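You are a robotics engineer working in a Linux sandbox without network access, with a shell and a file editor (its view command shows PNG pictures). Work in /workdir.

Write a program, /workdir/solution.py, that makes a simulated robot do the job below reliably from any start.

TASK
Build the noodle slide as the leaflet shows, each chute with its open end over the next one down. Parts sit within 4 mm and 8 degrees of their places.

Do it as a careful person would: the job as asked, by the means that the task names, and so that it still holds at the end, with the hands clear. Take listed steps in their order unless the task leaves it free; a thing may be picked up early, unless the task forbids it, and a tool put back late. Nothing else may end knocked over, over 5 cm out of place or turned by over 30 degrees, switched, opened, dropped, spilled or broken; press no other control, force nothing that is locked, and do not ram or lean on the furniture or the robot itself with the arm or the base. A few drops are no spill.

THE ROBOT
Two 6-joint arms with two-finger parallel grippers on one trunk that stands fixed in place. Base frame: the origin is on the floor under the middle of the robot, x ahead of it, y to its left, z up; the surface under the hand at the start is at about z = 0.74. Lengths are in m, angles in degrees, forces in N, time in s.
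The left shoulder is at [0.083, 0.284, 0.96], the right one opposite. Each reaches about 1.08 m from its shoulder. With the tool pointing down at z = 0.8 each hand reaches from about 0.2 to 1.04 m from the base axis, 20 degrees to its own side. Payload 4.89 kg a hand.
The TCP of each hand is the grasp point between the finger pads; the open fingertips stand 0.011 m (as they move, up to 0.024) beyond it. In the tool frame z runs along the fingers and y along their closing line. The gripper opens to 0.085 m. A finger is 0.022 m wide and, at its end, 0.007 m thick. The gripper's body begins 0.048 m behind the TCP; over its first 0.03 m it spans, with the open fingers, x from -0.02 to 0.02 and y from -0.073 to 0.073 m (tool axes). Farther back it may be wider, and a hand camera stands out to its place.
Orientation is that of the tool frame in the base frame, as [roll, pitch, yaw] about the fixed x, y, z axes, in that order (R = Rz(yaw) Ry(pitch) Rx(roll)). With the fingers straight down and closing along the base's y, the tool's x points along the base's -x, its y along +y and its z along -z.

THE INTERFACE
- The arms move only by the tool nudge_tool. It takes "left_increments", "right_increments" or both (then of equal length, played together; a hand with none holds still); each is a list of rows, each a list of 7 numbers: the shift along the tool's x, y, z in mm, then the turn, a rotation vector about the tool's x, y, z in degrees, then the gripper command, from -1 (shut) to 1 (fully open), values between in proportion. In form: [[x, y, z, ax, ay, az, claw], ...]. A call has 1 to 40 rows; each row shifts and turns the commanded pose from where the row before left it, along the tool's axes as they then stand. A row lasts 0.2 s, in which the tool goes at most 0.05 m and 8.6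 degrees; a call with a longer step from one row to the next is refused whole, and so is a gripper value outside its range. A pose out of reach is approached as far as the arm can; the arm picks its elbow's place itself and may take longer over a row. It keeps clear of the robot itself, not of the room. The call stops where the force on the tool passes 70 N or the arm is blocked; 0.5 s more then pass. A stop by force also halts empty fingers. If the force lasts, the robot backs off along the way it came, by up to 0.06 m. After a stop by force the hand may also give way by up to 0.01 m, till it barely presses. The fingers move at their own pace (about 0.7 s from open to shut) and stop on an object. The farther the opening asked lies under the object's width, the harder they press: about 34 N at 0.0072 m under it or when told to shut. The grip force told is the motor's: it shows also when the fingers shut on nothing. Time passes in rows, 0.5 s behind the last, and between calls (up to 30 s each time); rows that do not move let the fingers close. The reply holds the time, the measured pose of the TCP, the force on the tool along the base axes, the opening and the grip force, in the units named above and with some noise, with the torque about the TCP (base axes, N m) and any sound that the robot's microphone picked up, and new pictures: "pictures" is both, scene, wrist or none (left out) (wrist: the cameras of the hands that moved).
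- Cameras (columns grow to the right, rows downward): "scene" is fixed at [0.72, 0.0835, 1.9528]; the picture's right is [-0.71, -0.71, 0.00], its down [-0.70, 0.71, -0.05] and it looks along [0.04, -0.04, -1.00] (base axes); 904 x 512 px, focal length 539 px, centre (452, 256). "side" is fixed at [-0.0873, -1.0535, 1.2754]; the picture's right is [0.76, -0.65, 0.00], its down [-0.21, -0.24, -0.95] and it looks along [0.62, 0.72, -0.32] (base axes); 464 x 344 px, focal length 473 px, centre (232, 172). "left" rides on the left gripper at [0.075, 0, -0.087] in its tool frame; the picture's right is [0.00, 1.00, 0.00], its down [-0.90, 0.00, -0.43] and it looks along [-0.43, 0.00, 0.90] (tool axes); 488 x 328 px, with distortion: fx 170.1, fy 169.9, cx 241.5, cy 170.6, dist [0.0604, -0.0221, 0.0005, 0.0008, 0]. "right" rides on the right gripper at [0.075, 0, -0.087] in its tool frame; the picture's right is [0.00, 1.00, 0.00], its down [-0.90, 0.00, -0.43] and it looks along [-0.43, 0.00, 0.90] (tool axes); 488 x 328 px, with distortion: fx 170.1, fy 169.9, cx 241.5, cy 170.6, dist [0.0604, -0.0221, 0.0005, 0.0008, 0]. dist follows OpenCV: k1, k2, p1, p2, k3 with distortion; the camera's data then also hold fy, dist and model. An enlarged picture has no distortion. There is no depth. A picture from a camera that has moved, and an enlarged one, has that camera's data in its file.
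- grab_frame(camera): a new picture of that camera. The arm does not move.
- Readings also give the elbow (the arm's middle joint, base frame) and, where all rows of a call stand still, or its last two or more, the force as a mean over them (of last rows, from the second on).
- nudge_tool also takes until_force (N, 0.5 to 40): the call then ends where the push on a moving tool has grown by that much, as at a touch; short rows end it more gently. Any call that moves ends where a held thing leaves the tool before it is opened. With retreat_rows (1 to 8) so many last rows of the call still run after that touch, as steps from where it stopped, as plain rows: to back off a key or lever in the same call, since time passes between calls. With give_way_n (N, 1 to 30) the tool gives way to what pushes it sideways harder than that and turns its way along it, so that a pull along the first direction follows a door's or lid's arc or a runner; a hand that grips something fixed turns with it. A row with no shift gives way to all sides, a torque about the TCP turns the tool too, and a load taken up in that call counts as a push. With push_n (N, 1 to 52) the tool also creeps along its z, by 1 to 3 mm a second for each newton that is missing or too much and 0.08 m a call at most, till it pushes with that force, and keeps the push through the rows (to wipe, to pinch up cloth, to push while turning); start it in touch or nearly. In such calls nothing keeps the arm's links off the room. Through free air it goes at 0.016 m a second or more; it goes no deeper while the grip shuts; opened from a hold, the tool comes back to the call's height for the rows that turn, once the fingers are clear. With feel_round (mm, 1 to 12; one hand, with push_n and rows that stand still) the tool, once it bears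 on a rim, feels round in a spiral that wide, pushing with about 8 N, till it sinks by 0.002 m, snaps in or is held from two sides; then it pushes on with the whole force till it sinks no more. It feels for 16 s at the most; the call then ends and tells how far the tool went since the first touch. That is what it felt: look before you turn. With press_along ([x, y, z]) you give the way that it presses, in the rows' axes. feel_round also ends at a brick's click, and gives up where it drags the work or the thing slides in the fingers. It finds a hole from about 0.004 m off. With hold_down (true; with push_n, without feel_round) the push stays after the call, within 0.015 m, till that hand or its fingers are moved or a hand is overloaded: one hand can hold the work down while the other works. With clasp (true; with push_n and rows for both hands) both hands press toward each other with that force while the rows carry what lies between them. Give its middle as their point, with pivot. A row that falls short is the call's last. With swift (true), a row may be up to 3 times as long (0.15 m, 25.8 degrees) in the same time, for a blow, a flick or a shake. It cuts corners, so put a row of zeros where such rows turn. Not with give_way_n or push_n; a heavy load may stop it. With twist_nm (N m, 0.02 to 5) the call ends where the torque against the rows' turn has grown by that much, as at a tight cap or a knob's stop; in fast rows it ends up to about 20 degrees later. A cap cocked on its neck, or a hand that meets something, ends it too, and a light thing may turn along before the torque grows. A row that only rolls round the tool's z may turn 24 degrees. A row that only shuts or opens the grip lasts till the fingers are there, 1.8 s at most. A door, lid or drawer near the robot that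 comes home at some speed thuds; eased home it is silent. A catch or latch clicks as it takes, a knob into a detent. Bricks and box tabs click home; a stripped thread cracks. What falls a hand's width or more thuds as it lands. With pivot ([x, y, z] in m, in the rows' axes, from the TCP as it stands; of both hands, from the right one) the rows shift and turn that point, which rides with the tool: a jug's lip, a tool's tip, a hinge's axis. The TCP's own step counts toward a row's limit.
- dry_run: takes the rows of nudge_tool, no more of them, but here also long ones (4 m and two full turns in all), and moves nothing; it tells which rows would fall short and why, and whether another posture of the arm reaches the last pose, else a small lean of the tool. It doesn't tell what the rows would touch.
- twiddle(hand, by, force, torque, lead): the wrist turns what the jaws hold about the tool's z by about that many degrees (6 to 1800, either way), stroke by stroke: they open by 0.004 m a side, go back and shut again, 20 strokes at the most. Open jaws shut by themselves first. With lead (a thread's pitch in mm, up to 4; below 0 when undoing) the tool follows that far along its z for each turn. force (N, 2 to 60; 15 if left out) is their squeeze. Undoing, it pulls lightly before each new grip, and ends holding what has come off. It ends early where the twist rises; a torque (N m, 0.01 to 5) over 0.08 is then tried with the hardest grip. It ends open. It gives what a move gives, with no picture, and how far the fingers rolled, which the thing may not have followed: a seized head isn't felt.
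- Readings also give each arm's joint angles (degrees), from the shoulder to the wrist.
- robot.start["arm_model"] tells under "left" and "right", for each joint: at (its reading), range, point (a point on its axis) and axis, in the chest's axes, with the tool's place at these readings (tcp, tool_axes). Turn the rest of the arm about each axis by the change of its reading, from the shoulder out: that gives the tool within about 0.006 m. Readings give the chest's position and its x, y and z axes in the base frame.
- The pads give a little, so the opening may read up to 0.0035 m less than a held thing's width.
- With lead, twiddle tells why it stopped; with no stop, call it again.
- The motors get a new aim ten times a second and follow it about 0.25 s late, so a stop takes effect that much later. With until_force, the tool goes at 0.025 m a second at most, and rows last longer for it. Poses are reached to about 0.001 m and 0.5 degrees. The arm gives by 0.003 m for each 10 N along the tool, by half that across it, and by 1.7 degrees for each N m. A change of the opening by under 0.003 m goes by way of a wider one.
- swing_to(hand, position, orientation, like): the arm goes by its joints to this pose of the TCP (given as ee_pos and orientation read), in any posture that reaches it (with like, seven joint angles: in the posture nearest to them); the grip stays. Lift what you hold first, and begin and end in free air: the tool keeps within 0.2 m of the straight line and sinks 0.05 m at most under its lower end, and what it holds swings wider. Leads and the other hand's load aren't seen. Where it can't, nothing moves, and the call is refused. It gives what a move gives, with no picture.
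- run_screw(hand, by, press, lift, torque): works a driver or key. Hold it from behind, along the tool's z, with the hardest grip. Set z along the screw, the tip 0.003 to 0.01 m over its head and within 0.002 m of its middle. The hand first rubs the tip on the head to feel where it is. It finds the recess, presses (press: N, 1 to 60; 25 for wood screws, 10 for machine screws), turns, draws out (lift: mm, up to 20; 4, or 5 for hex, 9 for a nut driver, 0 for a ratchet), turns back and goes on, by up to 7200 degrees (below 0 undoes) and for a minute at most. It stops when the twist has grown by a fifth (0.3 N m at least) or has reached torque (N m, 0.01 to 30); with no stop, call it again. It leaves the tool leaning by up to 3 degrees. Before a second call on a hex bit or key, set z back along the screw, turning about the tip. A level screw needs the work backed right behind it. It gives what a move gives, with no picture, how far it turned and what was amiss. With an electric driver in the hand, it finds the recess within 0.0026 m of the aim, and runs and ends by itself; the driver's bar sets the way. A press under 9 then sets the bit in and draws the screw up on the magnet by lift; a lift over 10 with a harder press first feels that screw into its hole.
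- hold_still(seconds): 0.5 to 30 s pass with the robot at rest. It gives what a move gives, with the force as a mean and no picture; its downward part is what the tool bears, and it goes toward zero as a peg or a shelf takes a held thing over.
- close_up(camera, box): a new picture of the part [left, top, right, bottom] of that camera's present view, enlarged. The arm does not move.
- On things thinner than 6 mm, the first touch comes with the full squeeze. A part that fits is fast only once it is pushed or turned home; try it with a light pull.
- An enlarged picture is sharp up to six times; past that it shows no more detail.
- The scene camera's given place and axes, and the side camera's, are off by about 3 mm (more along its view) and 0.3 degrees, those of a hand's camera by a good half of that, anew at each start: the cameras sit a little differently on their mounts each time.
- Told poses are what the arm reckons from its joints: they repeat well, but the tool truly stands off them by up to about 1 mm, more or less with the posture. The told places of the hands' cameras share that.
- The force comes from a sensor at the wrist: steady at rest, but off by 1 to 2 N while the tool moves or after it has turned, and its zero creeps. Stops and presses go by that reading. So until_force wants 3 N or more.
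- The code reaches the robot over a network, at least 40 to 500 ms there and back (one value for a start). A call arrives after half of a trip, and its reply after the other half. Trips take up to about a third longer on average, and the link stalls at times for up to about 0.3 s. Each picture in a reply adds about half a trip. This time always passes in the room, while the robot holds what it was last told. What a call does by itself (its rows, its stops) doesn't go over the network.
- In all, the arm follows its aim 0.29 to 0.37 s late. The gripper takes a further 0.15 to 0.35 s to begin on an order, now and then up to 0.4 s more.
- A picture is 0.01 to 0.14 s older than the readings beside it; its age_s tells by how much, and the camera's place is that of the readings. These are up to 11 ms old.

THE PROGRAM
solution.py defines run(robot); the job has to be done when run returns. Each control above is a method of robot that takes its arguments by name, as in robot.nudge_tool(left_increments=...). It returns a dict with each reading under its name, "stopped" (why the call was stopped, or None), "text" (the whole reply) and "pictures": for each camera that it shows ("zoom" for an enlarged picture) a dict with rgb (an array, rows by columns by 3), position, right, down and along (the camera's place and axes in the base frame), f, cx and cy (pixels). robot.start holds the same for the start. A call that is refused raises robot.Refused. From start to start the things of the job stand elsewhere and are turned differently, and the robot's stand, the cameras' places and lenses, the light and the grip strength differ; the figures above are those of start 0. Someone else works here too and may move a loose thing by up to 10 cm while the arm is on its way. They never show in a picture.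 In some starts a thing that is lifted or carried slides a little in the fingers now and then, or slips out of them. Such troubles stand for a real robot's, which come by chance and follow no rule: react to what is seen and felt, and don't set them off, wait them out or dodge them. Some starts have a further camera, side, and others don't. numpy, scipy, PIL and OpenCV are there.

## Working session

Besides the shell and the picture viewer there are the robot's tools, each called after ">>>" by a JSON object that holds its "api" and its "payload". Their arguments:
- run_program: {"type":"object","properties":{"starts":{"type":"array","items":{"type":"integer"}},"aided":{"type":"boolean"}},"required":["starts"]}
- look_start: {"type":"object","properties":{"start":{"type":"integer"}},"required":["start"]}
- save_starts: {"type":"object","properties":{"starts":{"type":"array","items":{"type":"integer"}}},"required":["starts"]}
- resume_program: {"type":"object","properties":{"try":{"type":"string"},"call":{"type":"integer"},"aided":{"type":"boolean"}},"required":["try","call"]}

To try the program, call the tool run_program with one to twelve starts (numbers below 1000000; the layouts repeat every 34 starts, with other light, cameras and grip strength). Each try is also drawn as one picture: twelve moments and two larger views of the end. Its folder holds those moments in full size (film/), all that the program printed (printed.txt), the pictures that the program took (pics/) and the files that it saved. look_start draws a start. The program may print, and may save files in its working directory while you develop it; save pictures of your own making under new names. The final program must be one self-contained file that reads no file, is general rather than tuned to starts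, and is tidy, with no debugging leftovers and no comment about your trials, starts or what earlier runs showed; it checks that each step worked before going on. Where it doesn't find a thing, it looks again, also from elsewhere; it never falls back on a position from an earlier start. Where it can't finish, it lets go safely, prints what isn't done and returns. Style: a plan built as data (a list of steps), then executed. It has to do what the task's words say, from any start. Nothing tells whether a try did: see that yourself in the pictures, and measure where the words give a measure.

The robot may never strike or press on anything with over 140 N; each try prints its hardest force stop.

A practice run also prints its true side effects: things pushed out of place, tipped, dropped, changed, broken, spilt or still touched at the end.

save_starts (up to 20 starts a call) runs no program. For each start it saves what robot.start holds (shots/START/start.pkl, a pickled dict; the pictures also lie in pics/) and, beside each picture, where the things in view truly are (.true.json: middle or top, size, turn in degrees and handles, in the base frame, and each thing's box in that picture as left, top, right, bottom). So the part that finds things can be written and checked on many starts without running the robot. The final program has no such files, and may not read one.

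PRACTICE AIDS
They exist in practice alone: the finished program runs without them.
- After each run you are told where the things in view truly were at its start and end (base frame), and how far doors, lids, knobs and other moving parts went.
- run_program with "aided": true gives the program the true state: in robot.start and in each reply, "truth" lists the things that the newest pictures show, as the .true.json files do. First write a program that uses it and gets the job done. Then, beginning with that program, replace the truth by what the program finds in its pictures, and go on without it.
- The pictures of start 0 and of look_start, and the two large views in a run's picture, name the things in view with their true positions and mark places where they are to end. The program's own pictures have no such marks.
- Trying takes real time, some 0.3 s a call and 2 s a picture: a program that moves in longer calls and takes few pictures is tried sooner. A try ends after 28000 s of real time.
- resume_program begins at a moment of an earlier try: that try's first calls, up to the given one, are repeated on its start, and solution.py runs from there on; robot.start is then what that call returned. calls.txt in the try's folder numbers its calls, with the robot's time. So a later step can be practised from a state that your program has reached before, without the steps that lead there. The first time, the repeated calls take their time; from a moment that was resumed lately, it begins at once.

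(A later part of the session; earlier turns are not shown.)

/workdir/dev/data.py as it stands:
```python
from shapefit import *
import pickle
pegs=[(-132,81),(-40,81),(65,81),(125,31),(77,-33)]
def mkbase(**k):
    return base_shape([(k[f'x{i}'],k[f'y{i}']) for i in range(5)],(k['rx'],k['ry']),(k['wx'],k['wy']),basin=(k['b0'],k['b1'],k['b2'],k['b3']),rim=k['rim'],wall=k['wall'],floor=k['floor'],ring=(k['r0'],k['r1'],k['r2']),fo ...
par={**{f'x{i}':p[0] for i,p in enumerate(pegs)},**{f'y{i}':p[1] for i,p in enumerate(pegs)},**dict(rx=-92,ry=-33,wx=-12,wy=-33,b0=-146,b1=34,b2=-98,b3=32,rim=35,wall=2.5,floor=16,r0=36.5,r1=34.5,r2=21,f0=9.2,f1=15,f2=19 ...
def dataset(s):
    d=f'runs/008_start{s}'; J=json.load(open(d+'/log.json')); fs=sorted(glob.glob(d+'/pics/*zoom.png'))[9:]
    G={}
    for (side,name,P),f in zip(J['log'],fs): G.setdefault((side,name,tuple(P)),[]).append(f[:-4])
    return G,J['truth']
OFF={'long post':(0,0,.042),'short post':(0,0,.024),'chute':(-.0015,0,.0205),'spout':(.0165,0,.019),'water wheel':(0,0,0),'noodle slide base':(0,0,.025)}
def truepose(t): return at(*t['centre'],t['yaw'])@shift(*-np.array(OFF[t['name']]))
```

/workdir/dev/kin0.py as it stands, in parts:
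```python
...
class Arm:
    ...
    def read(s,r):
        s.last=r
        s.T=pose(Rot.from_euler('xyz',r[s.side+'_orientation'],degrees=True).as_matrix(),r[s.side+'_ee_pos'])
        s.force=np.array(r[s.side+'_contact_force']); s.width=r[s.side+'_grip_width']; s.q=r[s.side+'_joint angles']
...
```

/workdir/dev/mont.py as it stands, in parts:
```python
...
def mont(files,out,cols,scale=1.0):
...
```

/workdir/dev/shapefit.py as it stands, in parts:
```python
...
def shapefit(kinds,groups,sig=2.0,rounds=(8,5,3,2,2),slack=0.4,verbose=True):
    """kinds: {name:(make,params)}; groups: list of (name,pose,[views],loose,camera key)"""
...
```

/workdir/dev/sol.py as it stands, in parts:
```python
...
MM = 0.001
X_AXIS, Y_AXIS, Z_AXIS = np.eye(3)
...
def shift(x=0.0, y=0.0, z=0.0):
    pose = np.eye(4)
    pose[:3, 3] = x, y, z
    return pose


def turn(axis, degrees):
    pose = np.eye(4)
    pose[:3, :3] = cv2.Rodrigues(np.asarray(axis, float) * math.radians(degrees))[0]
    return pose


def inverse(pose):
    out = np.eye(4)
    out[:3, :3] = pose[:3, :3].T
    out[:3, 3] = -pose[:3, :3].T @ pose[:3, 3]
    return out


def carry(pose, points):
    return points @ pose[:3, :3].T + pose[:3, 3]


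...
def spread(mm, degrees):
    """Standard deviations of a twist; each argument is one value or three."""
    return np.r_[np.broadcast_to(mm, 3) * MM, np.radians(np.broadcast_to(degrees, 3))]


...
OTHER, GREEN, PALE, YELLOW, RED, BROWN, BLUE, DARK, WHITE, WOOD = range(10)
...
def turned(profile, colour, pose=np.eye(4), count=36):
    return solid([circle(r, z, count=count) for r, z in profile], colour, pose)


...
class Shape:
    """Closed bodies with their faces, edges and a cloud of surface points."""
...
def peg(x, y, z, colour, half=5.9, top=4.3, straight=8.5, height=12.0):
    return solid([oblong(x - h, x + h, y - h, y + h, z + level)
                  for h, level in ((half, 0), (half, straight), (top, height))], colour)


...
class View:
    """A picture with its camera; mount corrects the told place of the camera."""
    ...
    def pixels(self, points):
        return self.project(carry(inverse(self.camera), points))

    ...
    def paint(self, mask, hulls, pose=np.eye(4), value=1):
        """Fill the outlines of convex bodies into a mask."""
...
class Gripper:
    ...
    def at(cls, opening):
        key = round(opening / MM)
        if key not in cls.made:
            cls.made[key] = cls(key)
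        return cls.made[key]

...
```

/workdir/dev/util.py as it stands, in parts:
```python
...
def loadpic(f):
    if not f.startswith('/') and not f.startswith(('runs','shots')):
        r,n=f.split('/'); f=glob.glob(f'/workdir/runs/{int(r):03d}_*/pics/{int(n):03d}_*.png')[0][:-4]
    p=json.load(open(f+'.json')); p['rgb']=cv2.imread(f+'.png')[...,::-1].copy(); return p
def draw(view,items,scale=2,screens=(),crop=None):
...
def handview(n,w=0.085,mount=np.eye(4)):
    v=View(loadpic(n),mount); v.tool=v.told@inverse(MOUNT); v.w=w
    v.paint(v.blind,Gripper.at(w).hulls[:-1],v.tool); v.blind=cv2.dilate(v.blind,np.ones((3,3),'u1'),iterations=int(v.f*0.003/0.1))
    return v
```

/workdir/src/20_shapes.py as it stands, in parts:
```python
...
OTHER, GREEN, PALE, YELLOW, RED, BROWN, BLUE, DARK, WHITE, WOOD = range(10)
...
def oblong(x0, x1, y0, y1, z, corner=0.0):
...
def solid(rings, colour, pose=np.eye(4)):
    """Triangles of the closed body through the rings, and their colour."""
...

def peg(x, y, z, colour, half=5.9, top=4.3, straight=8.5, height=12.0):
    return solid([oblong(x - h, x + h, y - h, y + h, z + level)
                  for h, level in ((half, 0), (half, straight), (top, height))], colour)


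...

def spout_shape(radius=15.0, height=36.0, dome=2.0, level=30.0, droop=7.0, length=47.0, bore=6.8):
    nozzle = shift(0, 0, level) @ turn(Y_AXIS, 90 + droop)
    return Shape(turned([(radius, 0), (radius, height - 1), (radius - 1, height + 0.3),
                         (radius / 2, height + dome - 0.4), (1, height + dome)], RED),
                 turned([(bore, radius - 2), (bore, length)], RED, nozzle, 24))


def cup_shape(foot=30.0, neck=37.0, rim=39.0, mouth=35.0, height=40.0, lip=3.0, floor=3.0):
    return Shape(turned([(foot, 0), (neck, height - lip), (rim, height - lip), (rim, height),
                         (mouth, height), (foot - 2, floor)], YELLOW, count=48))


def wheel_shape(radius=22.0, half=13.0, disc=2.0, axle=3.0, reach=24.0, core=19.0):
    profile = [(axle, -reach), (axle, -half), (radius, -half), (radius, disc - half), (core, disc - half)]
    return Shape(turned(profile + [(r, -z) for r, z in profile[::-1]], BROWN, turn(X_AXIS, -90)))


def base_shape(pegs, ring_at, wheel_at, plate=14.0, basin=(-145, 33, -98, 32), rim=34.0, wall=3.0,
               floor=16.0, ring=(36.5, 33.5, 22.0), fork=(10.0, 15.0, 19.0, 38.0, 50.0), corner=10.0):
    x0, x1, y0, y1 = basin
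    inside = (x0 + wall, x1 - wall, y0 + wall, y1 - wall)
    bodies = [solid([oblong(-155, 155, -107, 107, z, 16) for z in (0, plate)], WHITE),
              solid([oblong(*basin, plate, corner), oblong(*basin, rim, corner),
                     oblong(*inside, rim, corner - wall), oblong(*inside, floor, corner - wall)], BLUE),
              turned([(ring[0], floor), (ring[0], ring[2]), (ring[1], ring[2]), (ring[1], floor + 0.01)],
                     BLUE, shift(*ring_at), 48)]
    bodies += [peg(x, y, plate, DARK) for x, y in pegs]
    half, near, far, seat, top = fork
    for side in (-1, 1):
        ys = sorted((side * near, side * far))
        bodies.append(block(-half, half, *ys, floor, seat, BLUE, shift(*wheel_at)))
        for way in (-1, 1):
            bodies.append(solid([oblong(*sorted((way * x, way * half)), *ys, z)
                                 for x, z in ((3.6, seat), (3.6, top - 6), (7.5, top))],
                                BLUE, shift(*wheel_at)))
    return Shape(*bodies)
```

View /workdir/dev/m.png

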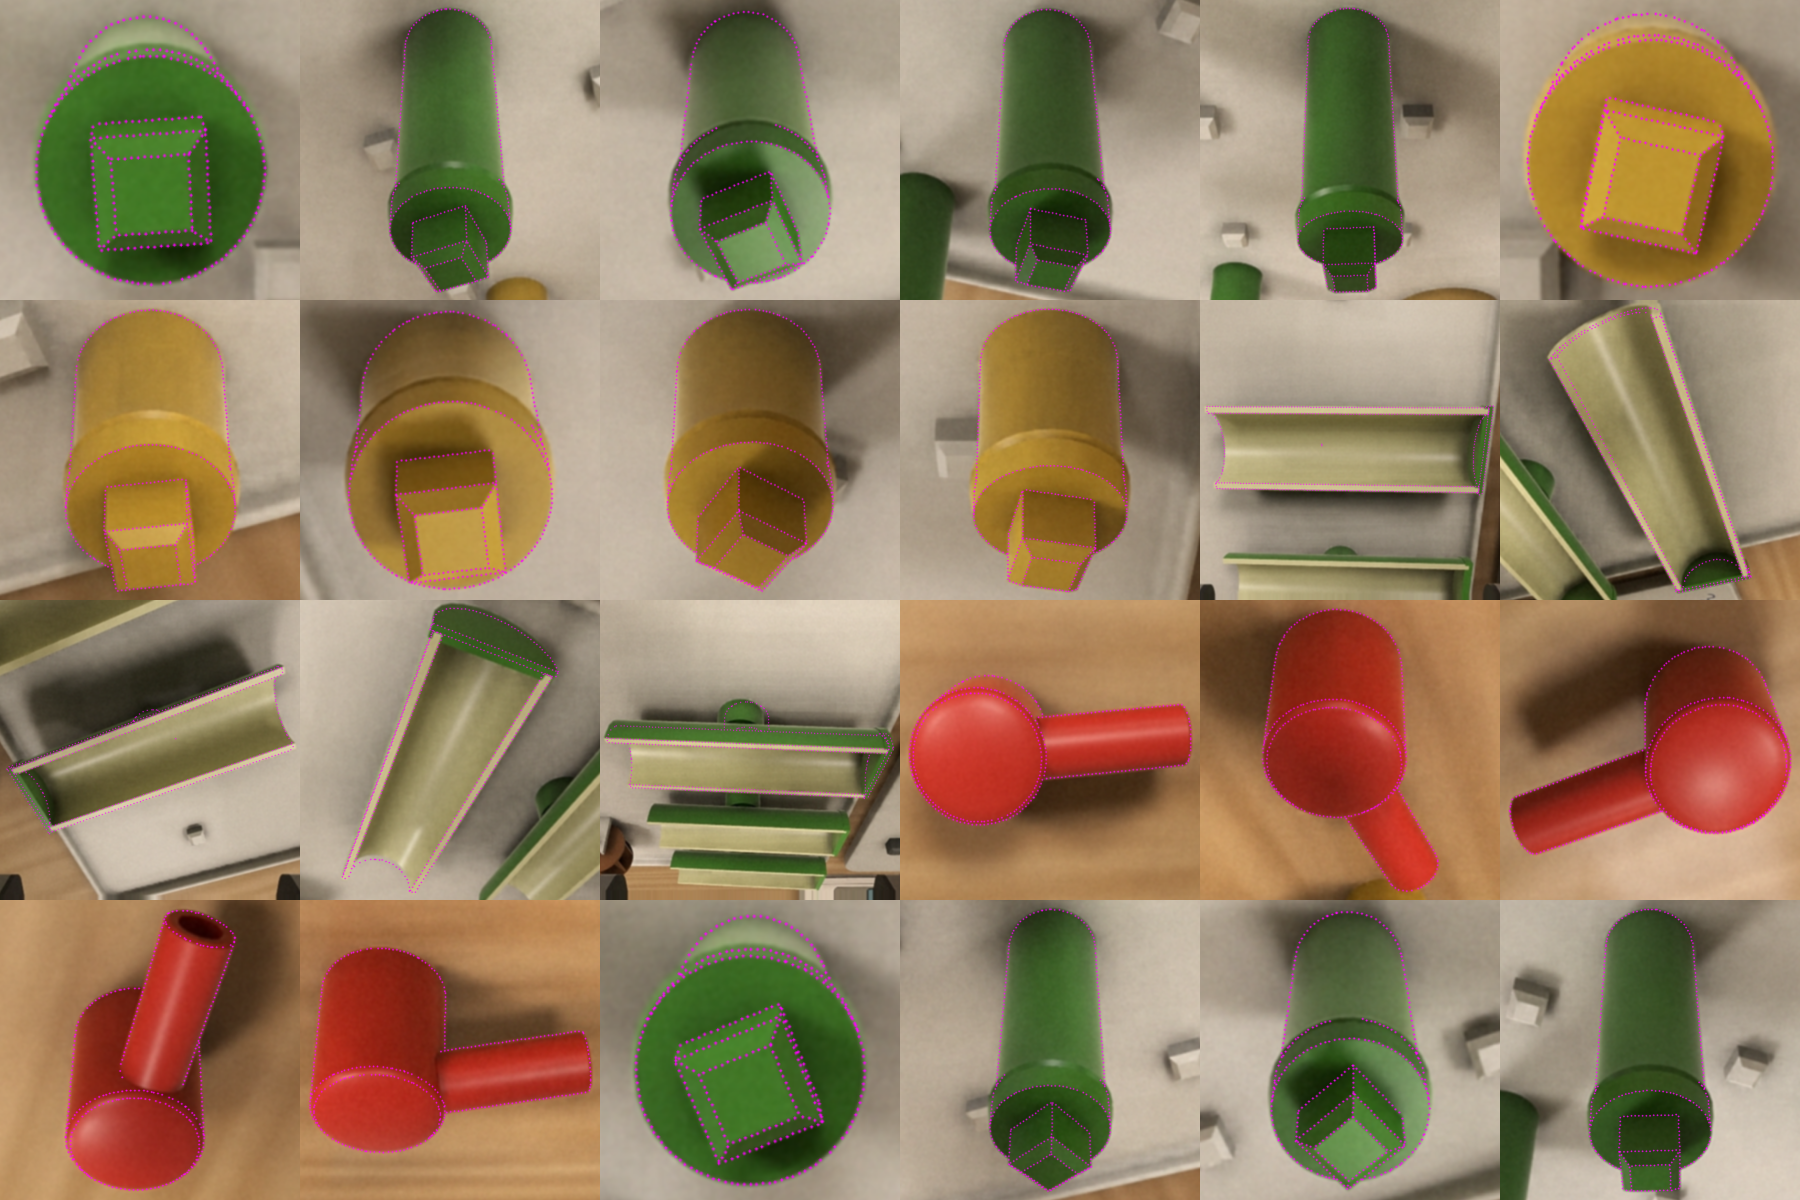

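```bash
cd /workdir && cat > dev/t.py <<'EOF'
from data import *
import functools,inspect
def defaults(f): return {k:v.default for k,v in inspect.signature(f).parameters.items() if isinstance(v.default,float)}
def post(height,colour,body,node,top,z0,z1,z2):
    return Shape(turned([(body,0),(body,height-z0),(node,height-z1),(top,height-z2),(top,height)],colour),peg(0,0,height,colour,6,4,10,12))
pp=dict(body=12.3,node=13.4,top=13,z0=10.1,z1=8.2,z2=6.3)
cp=defaults(chute_shape); cp.update(back=-67.7,front=63.6,wall=2.5,axis=36.5,stub=12.4)
kinds={'long post':(functools.partial(post,72,GREEN),pp),'short post':(functools.partial(post,36,YELLOW),pp),
 'chute':(chute_shape,cp),'spout':(functools.partial(spout_shape,15,36,2,29.5,7.1,47.1,6.9),{})}
groups=[]
for s in (0,5,13):
    G,T=dataset(s)
    for (side,name,P),fs in G.items():
        if name not in kinds: continue
        t=[t for t in T if np.allclose(t['centre'],P)][0]
        groups.append((name,truepose(t)@shift(0.002*(name=='chute')),[handview(f) for f in fs],spread((3,3,0.3),(0.1,0.1,1)),(s,side)))
out,M=shapefit(kinds,groups,rounds=(16,12,8,5,5,3,2,2))
sel=[out[i] for i in (4,9,14,13)]
mont([draw(v,[(S,P)],crop=600,scale=3) for v,S,P in sel],'dev/m.png',2)
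EOF
time python3 dev/t.py | grep -v post.*yaw
```

```text
long post body=12.38(0.03) node=13.69(0.04) top=12.95(0.03) z0=8.09(0.15) z1=6.98(0.08) z2=6.20(1.95)
short post body=12.73(0.02) node=13.75(0.03) top=12.98(0.02) z0=8.02(0.08) z1=6.99(0.06) z2=6.30(2.00)
chute back=-69.21(0.19) front=64.28(0.22) outer=20.35(0.03) inner=16.92(0.03) axis=36.37(0.18) slope=3.00(0.07) wall=1.87(0.10) cap=20.91(0.12) stub=13.73(0.21)
spout 
    chute (0, 'right') 775.2 -320.5 744.4 yaw -90.0 tilt 0.0 | 776.0 -319.5 744.5 yaw -90.0 tilt 0.0
    spout (0, 'right') 670.1 -66.6 739.6 yaw 94.1 tilt 0.0 | 671.2 -66.5 740.0 yaw 94.0 tilt 0.0
    chute (5, 'right') 775.6 -220.5 744.4 yaw -89.8 tilt 0.0 | 776.0 -219.5 744.5 yaw -90.0 tilt 0.0
    spout (5, 'right') 801.3 -347.3 743.6 yaw -98.4 tilt 0.0 | 801.6 -346.7 744.0 yaw -99.0 tilt 0.0
    chute (13, 'right') 776.8 -220.1 744.5 yaw -90.0 tilt 0.1 | 776.0 -219.5 744.5 yaw -90.0 tilt 0.0
    spout (13, 'right') 796.7 -315.2 743.6 yaw -95.8 tilt 0.0 | 795.7 -315.6 744.0 yaw -96.0 tilt 0.0
(0, 'left') [-2.33 -1.11 -1.95 -0.22 -0.03 -0.03]
(0, 'right') [-0.73 -0.74 -2.1  -0.13 -0.01  0.02]
(5, 'left') [-0.04 -0.14 -2.07 -0.34 -0.18  0.15]
(5, 'right') [-0.72 -0.52 -2.17 -0.19 -0.02  0.1 ]
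(13, 'left') [ 0.44 -0.74  2.63 -0.08  0.03 -0.  ]
(13, 'right') [ 2.24 -1.02  1.74 -0.    0.   -0.03]
slack rms mm at 200 0.061941096867988224
real	0m7.504s
user	0m11.008s
sys	0m0.480s
```

View /workdir/dev/m.png

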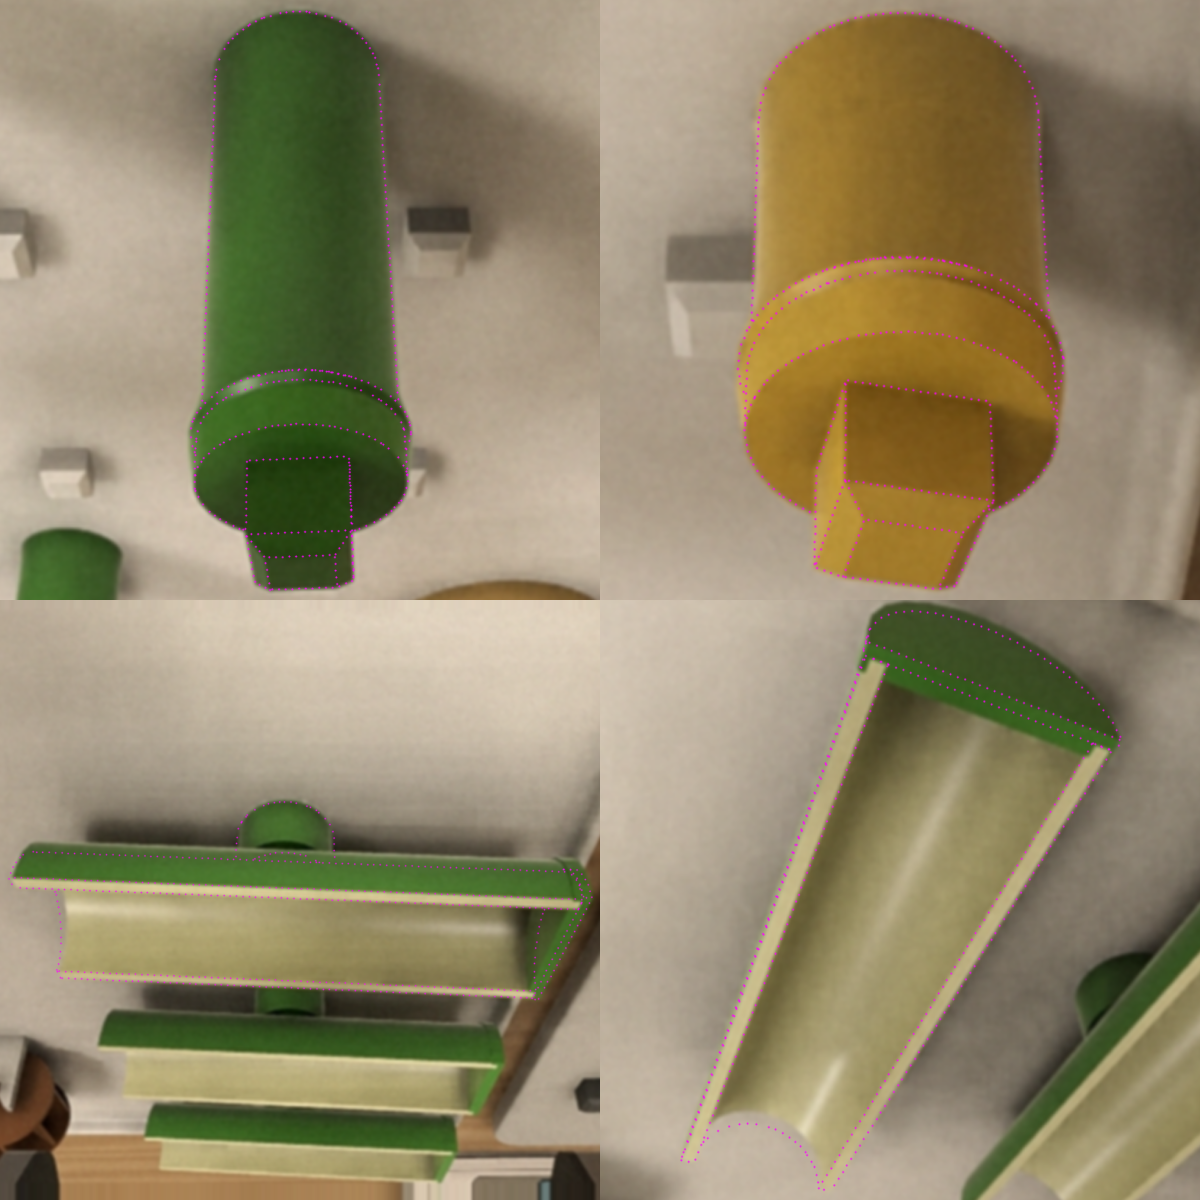

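```bash
cd /workdir && python3 - <<'EOF'
import re
s=open('src/20_shapes.py').read()
a=s.index('def peg('); b=s.index('def spout_shape')
s=s[:a]+'''def peg(x, y, z, colour):
    return solid([oblong(x - half, x + half, y - half, y + half, z + level)
                  for half, level in ((6, 0), (6, 10), (4, 12))], colour)


def post_shape(height, colour):
    profile = [(12.7, 0), (12.7, height - 8), (13.7, height - 7), (13, height - 6), (13, height)]
    return Shape(turned(profile, colour), peg(0, 0, height, colour))


def chute_shape(back=-67.2, front=64.1, cut=1.2, outer=20.3, inner=16.9, axis=36.4, wall=3.9, cap=20.9, stub=13.2, foot=14.1):
    tipped = shift(0, 0, axis) @ turn(Y_AXIS, 3)
    arc = np.radians(np.linspace(0, 180, 15))
    faces, _ = solid([[(x, r * math.cos(a), -r * math.sin(a)) for x, r in (
        (back, inner), (back, outer), (front - cut * math.sin(a), outer), (front - cut * math.sin(a), inner))]
                      for a in arc], GREEN, tipped)
    across = carry(inverse(tipped), faces / MM)[..., 1:]
    outside = np.linalg.norm(across, axis=2).min(1) > outer - 0.5
    end = solid([[(x, cap * math.cos(a), -cap * math.sin(a)) for a in arc]
                 for x in (back - wall, back)], GREEN, tipped)
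    return Shape((faces, np.where(outside, GREEN, PALE)), end, turned([(stub, 0), (stub, foot)], GREEN))


'''+s[b:]
s=s.replace('level=30.0, droop=7.0, length=47.0, bore=6.8','level=29.5, droop=7.0, length=47.0, bore=7.0')
open('src/20_shapes.py','w').write(s)
EOF
sed -i "s/'chute':(-.0015,0,.0205)/'chute':(-.004,0,.0205)/; s/'spout':(.0165,0,.019)/'spout':(.016,0,.019)/" dev/data.py
cat > dev/t.py <<'EOF'
from data import *
import functools,inspect
def defaults(f): return {k:v.default for k,v in inspect.signature(f).parameters.items() if isinstance(v.default,float)}
kinds={'long post':(functools.partial(post_shape,72,GREEN),{}),'short post':(functools.partial(post_shape,36,YELLOW),{}),
 'chute':(chute_shape,defaults(chute_shape)),'spout':(functools.partial(spout_shape),{}),'water wheel':(wheel_shape,defaults(wheel_shape)),'cup':(cup_shape,defaults(cup_shape))}
groups=[]
for s in (0,5,13):
    G,T=dataset(s)
    for (side,name,P),fs in G.items():
        if name not in kinds: continue
        if name=='cup':
            groups.append((name,at(0.93,0.33,0.744),[handview(f) for f in fs],spread((10,10,0.1),(0.1,0.1,0.1)),(s,side))); continue
        t=[t for t in T if np.allclose(t['centre'],P)][0]
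        if name=='water wheel': print(t)
        groups.append((name,truepose(t),[handview(f) for f in fs],spread((3,3,0.3),(0.1,0.1,1)),(s,side)))
groups.append(('cup',at(0.93,0.33,0.744),[handview('4/24')],spread((10,10,0.1),(0.1,0.1,0.1)),(0,'left')))
out,M=shapefit(kinds,groups,rounds=(24,16,12,8,5,5,3,2,2))
names=[g[0] for g in groups for v in g[2]]
sel=[o for o,n in zip(out,names) if n=='cup']+[o for o,n in zip(out,names) if n=='water wheel'][:4]
mont([draw(v,[(S,P)],crop=450,scale=3) for v,S,P in sel],'dev/m.png',3)
EOF
time python3 dev/t.py | grep -v -E "(post|spout).*yaw"
```

```text
{'name': 'water wheel', 'centre': [0.905, -0.44, 0.769], 'size': [0.044, 0.048, 0.044], 'yaw': -90.0, 'tilt': 11, 'foot_top_z': [0.743, 0.795]}
{'name': 'water wheel', 'centre': [0.905, -0.34, 0.769], 'size': [0.044, 0.048, 0.044], 'yaw': -90.0, 'tilt': 11, 'foot_top_z': [0.743, 0.795]}
{'name': 'water wheel', 'centre': [0.905, -0.34, 0.769], 'size': [0.044, 0.048, 0.044], 'yaw': -90.0, 'tilt': 11, 'foot_top_z': [0.743, 0.795]}
long post 
short post 
chute back=-66.92(0.21) front=63.78(0.25) cut=1.53(0.20) outer=20.34(0.03) inner=16.92(0.03) axis=36.42(0.18) wall=4.13(0.07) cap=20.73(0.10) stub=13.45(0.17) foot=16.20(0.41)
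spout 
water wheel radius=21.99(0.04) half=13.06(0.03) disc=2.16(0.04) axle=2.91(0.06) reach=24.16(0.11) core=21.96(0.05)
cup foot=30.04(0.46) neck=36.77(0.28) rim=39.60(0.21) mouth=35.81(0.19) height=40.91(0.50) lip=0.26(0.28) floor=3.04(1.24)
    cup (0, 'left') 929.6 311.6 744.0 yaw -0.0 tilt 0.0 | 930.0 330.0 744.0 yaw 0.0 tilt 0.0
    chute (0, 'right') 775.2 -320.4 744.4 yaw -90.0 tilt 0.0 | 776.0 -320.0 744.5 yaw -90.0 tilt 0.0
    water wheel (0, 'right') 904.0 -440.0 768.2 yaw -90.1 tilt 0.0 | 905.0 -440.0 769.0 yaw -90.0 tilt 0.0
    chute (5, 'right') 775.6 -220.4 744.5 yaw -89.8 tilt 0.0 | 776.0 -220.0 744.5 yaw -90.0 tilt 0.0
    water wheel (5, 'right') 904.5 -339.9 768.4 yaw -89.7 tilt 0.0 | 905.0 -340.0 769.0 yaw -90.0 tilt 0.0
    chute (13, 'right') 776.8 -220.1 744.5 yaw -90.0 tilt 0.1 | 776.0 -220.0 744.5 yaw -90.0 tilt 0.0
    water wheel (13, 'right') 905.5 -339.9 768.6 yaw -89.8 tilt 0.1 | 905.0 -340.0 769.0 yaw -90.0 tilt 0.0
    cup (0, 'left') 928.0 306.6 744.0 yaw -0.0 tilt 0.0 | 930.0 330.0 744.0 yaw 0.0 tilt 0.0
(0, 'left') [-2.36 -1.07 -2.2  -0.23 -0.01 -0.04]
(0, 'right') [-0.75 -0.6  -2.09 -0.1  -0.01  0.03]
(5, 'left') [-0.04 -0.05 -2.36 -0.33 -0.18  0.16]
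(5, 'right') [-0.49 -0.58 -2.22 -0.24 -0.08  0.06]
(13, 'left') [ 0.38 -0.63  2.42 -0.05  0.06 -0.03]
(13, 'right') [ 2.34 -0.99  1.86  0.   -0.03 -0.03]
slack rms mm at 200 0.0549628632940887
real	0m10.522s
user	0m16.721s
sys	0m0.766s
```

View /workdir/dev/m.png

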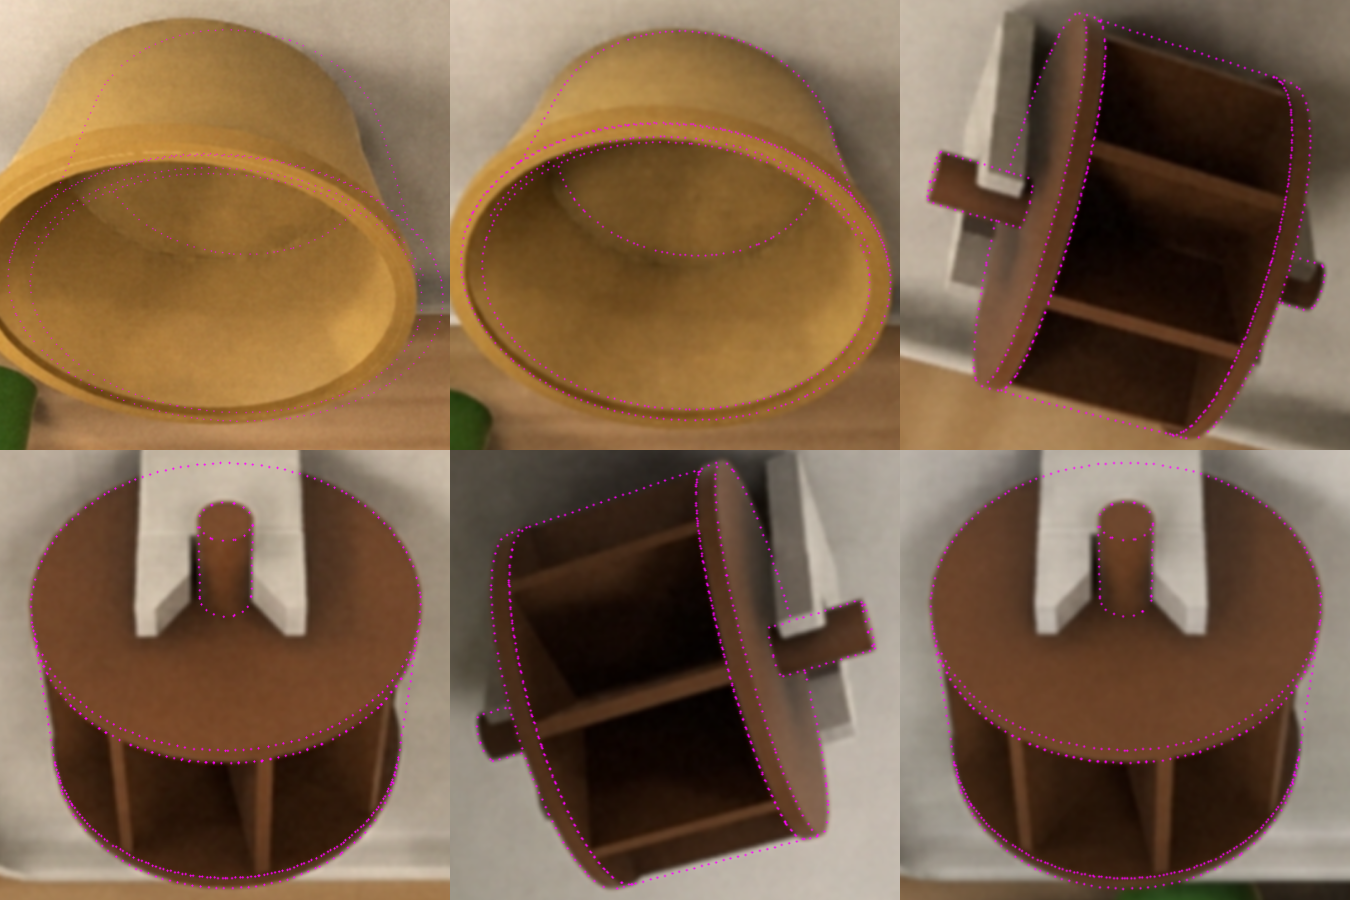

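```bash
cd /workdir && python3 - <<'EOF'
s=open('src/20_shapes.py').read()
a=s.index('def chute_shape'); b=s.index('def cup_shape')
s=s[:a]+'''def chute_shape():
    tipped = shift(0, 0, 36.4) @ turn(Y_AXIS, 3)
    arc = [(math.cos(a), -math.sin(a)) for a in np.linspace(0, math.pi, 15)]
    faces, _ = solid([[(x, r * y, r * z) for x, r in ((-67, 16.9), (-67, 20.3), (64 + 1.5 * z, 20.3),
                                                      (64 + 1.5 * z, 16.9))] for y, z in arc], GREEN, tipped)
    outside = np.linalg.norm(carry(inverse(tipped), faces / MM)[..., 1:], axis=2).min(1) > 20
    end = solid([[(x, 20.7 * y, 20.7 * z) for y, z in arc] for x in (-71, -67)], GREEN, tipped)
    return Shape((faces, np.where(outside, GREEN, PALE)), end, turned([(13.2, 0), (13.2, 16)], GREEN))


def spout_shape():
    return Shape(turned([(15, 0), (15, 35), (14, 36.3), (7.5, 37.6), (1, 38)], RED),
                 turned([(7, 13), (7, 47)], RED, shift(0, 0, 29.5) @ turn(Y_AXIS, 97), 24))


'''+s[b:]
a=s.index('def wheel_shape'); b=s.index('def base_shape')
s=s[:a]+'''def wheel_shape():
    profile = [(3, -24), (3, -13), (22, -13), (22, -11), (20.5, -11)]
    return Shape(turned(profile + [(r, -z) for r, z in profile[::-1]], BROWN, turn(X_AXIS, -90)))


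'''+s[b:]
open('src/20_shapes.py','w').write(s)
EOF
cat > dev/t.py <<'EOF'
from data import *
import matplotlib; matplotlib.use('Agg'); import matplotlib.pyplot as plt
SH={'long post':post_shape(72,GREEN),'short post':post_shape(36,YELLOW),'chute':chute_shape(),'spout':spout_shape(),'water wheel':wheel_shape(),'noodle slide base':mkbase(**par)}
def region(v):
    m=np.zeros(v.rgb.shape[:2],'u1'); v.paint(m,[np.array([(x,y,0.75) for x in (.62,1.0) for y in (-.55,.55)])]); return m>0
ims=[]
for s in range(20):
    v=View(loadpic(f'shots/{s}/pics/000_scene')); m=region(v); px=cv2.GaussianBlur(v.rgb,(0,0),1)[m].astype(float)
    lo=px.min(1); w=np.median(px[lo>np.percentile(lo,80)],0)
    im=np.clip(v.rgb*(200/w),0,255).astype('u1')
    hsv=cv2.cvtColor(im.astype('f4'),cv2.COLOR_RGB2HSV)[m]; wood=hsv[(hsv[:,1]>.3)&(hsv[:,0]<45)&(hsv[:,0]>15)]
    print(s,w,np.percentile(wood,[5,50,95],axis=0).T.round(2).tolist())
    # top-down map
    X,Y=np.meshgrid(np.linspace(1.3,.55,250),np.linspace(.8,-.8,533),indexing='ij')
    p=v.pixels(np.stack([X,Y,0*X+.75],-1)).astype('f4'); ims.append(cv2.remap(im,p,None,cv2.INTER_LINEAR)[...,::-1])
mont(ims,'dev/m.png',4,0.85)
EOF
python3 dev/t.py 2>&1 | tail -22
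```

```text
Traceback (most recent call last):
  File "/workdir/dev/t.py", line 2, in <module>
    import matplotlib; matplotlib.use('Agg'); import matplotlib.pyplot as plt
    ^^^^^^^^^^^^^^^^^
ModuleNotFoundError: No module named 'matplotlib'
```

```bash
cd /workdir && sed -i '/matplotlib/d' dev/t.py && python3 dev/t.py 2>&1 | tail -22
```

```text
0 [176. 160. 141.] [[30.49, 33.75, 36.39], [0.32, 0.39, 0.54], [92.0, 160.0, 202.0]]
1 [187. 180. 168.] [[30.67, 33.33, 35.83], [0.33, 0.4, 0.51], [116.0, 164.0, 201.0]]
2 [169. 164. 145.] [[28.24, 32.11, 35.49], [0.31, 0.39, 0.52], [87.0, 165.0, 217.0]]
3 [205. 188. 169.] [[29.47, 33.7, 35.65], [0.32, 0.4, 0.51], [91.0, 165.0, 197.0]]
4 [172. 172. 163.] [[28.8, 32.11, 36.19], [0.31, 0.38, 0.52], [104.0, 159.0, 204.0]]
5 [153. 147. 135.] [[27.86, 30.94, 34.47], [0.33, 0.41, 0.58], [62.0, 159.0, 213.0]]
6 [184. 175. 164.] [[30.0, 32.38, 37.5], [0.32, 0.4, 0.53], [108.0, 160.0, 202.0]]
7 [168. 164. 152.] [[30.91, 33.43, 36.0], [0.32, 0.38, 0.49], [116.0, 170.0, 205.0]]
8 [161. 160. 147.] [[29.51, 32.9, 36.67], [0.33, 0.41, 0.5], [118.0, 160.0, 196.0]]
9 [181. 174. 164.] [[30.0, 32.81, 35.24], [0.33, 0.4, 0.52], [100.0, 161.0, 197.0]]
10 [207. 194. 175.] [[30.0, 33.23, 35.45], [0.34, 0.42, 0.5], [108.0, 157.0, 193.0]]
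11 [185. 177. 163.] [[28.42, 31.58, 34.29], [0.31, 0.4, 0.51], [94.55, 153.0, 206.0]]
12 [161. 158. 143.] [[29.0, 32.0, 36.0], [0.34, 0.42, 0.55], [99.0, 155.0, 217.0]]
13 [188. 184. 173.] [[28.93, 33.0, 35.82], [0.32, 0.4, 0.55], [59.0, 155.0, 200.0]]
14 [146. 145. 134.] [[27.43, 30.37, 34.03], [0.35, 0.42, 0.53], [91.0, 175.0, 223.0]]
15 [165. 156. 135.] [[30.0, 32.9, 36.86], [0.34, 0.43, 0.6], [50.0, 136.0, 191.0]]
16 [183. 172. 154.] [[29.52, 33.04, 36.0], [0.34, 0.41, 0.51], [108.0, 161.0, 193.0]]
17 [166. 155. 133.] [[29.17, 32.73, 36.15], [0.35, 0.44, 0.59], [86.0, 154.0, 201.0]]
18 [177. 167. 154.] [[30.0, 32.73, 36.0], [0.32, 0.39, 0.49], [114.0, 162.0, 205.0]]
19 [162. 159. 152.] [[29.0, 33.04, 36.72], [0.32, 0.38, 0.49], [104.0, 170.0, 201.0]]
```

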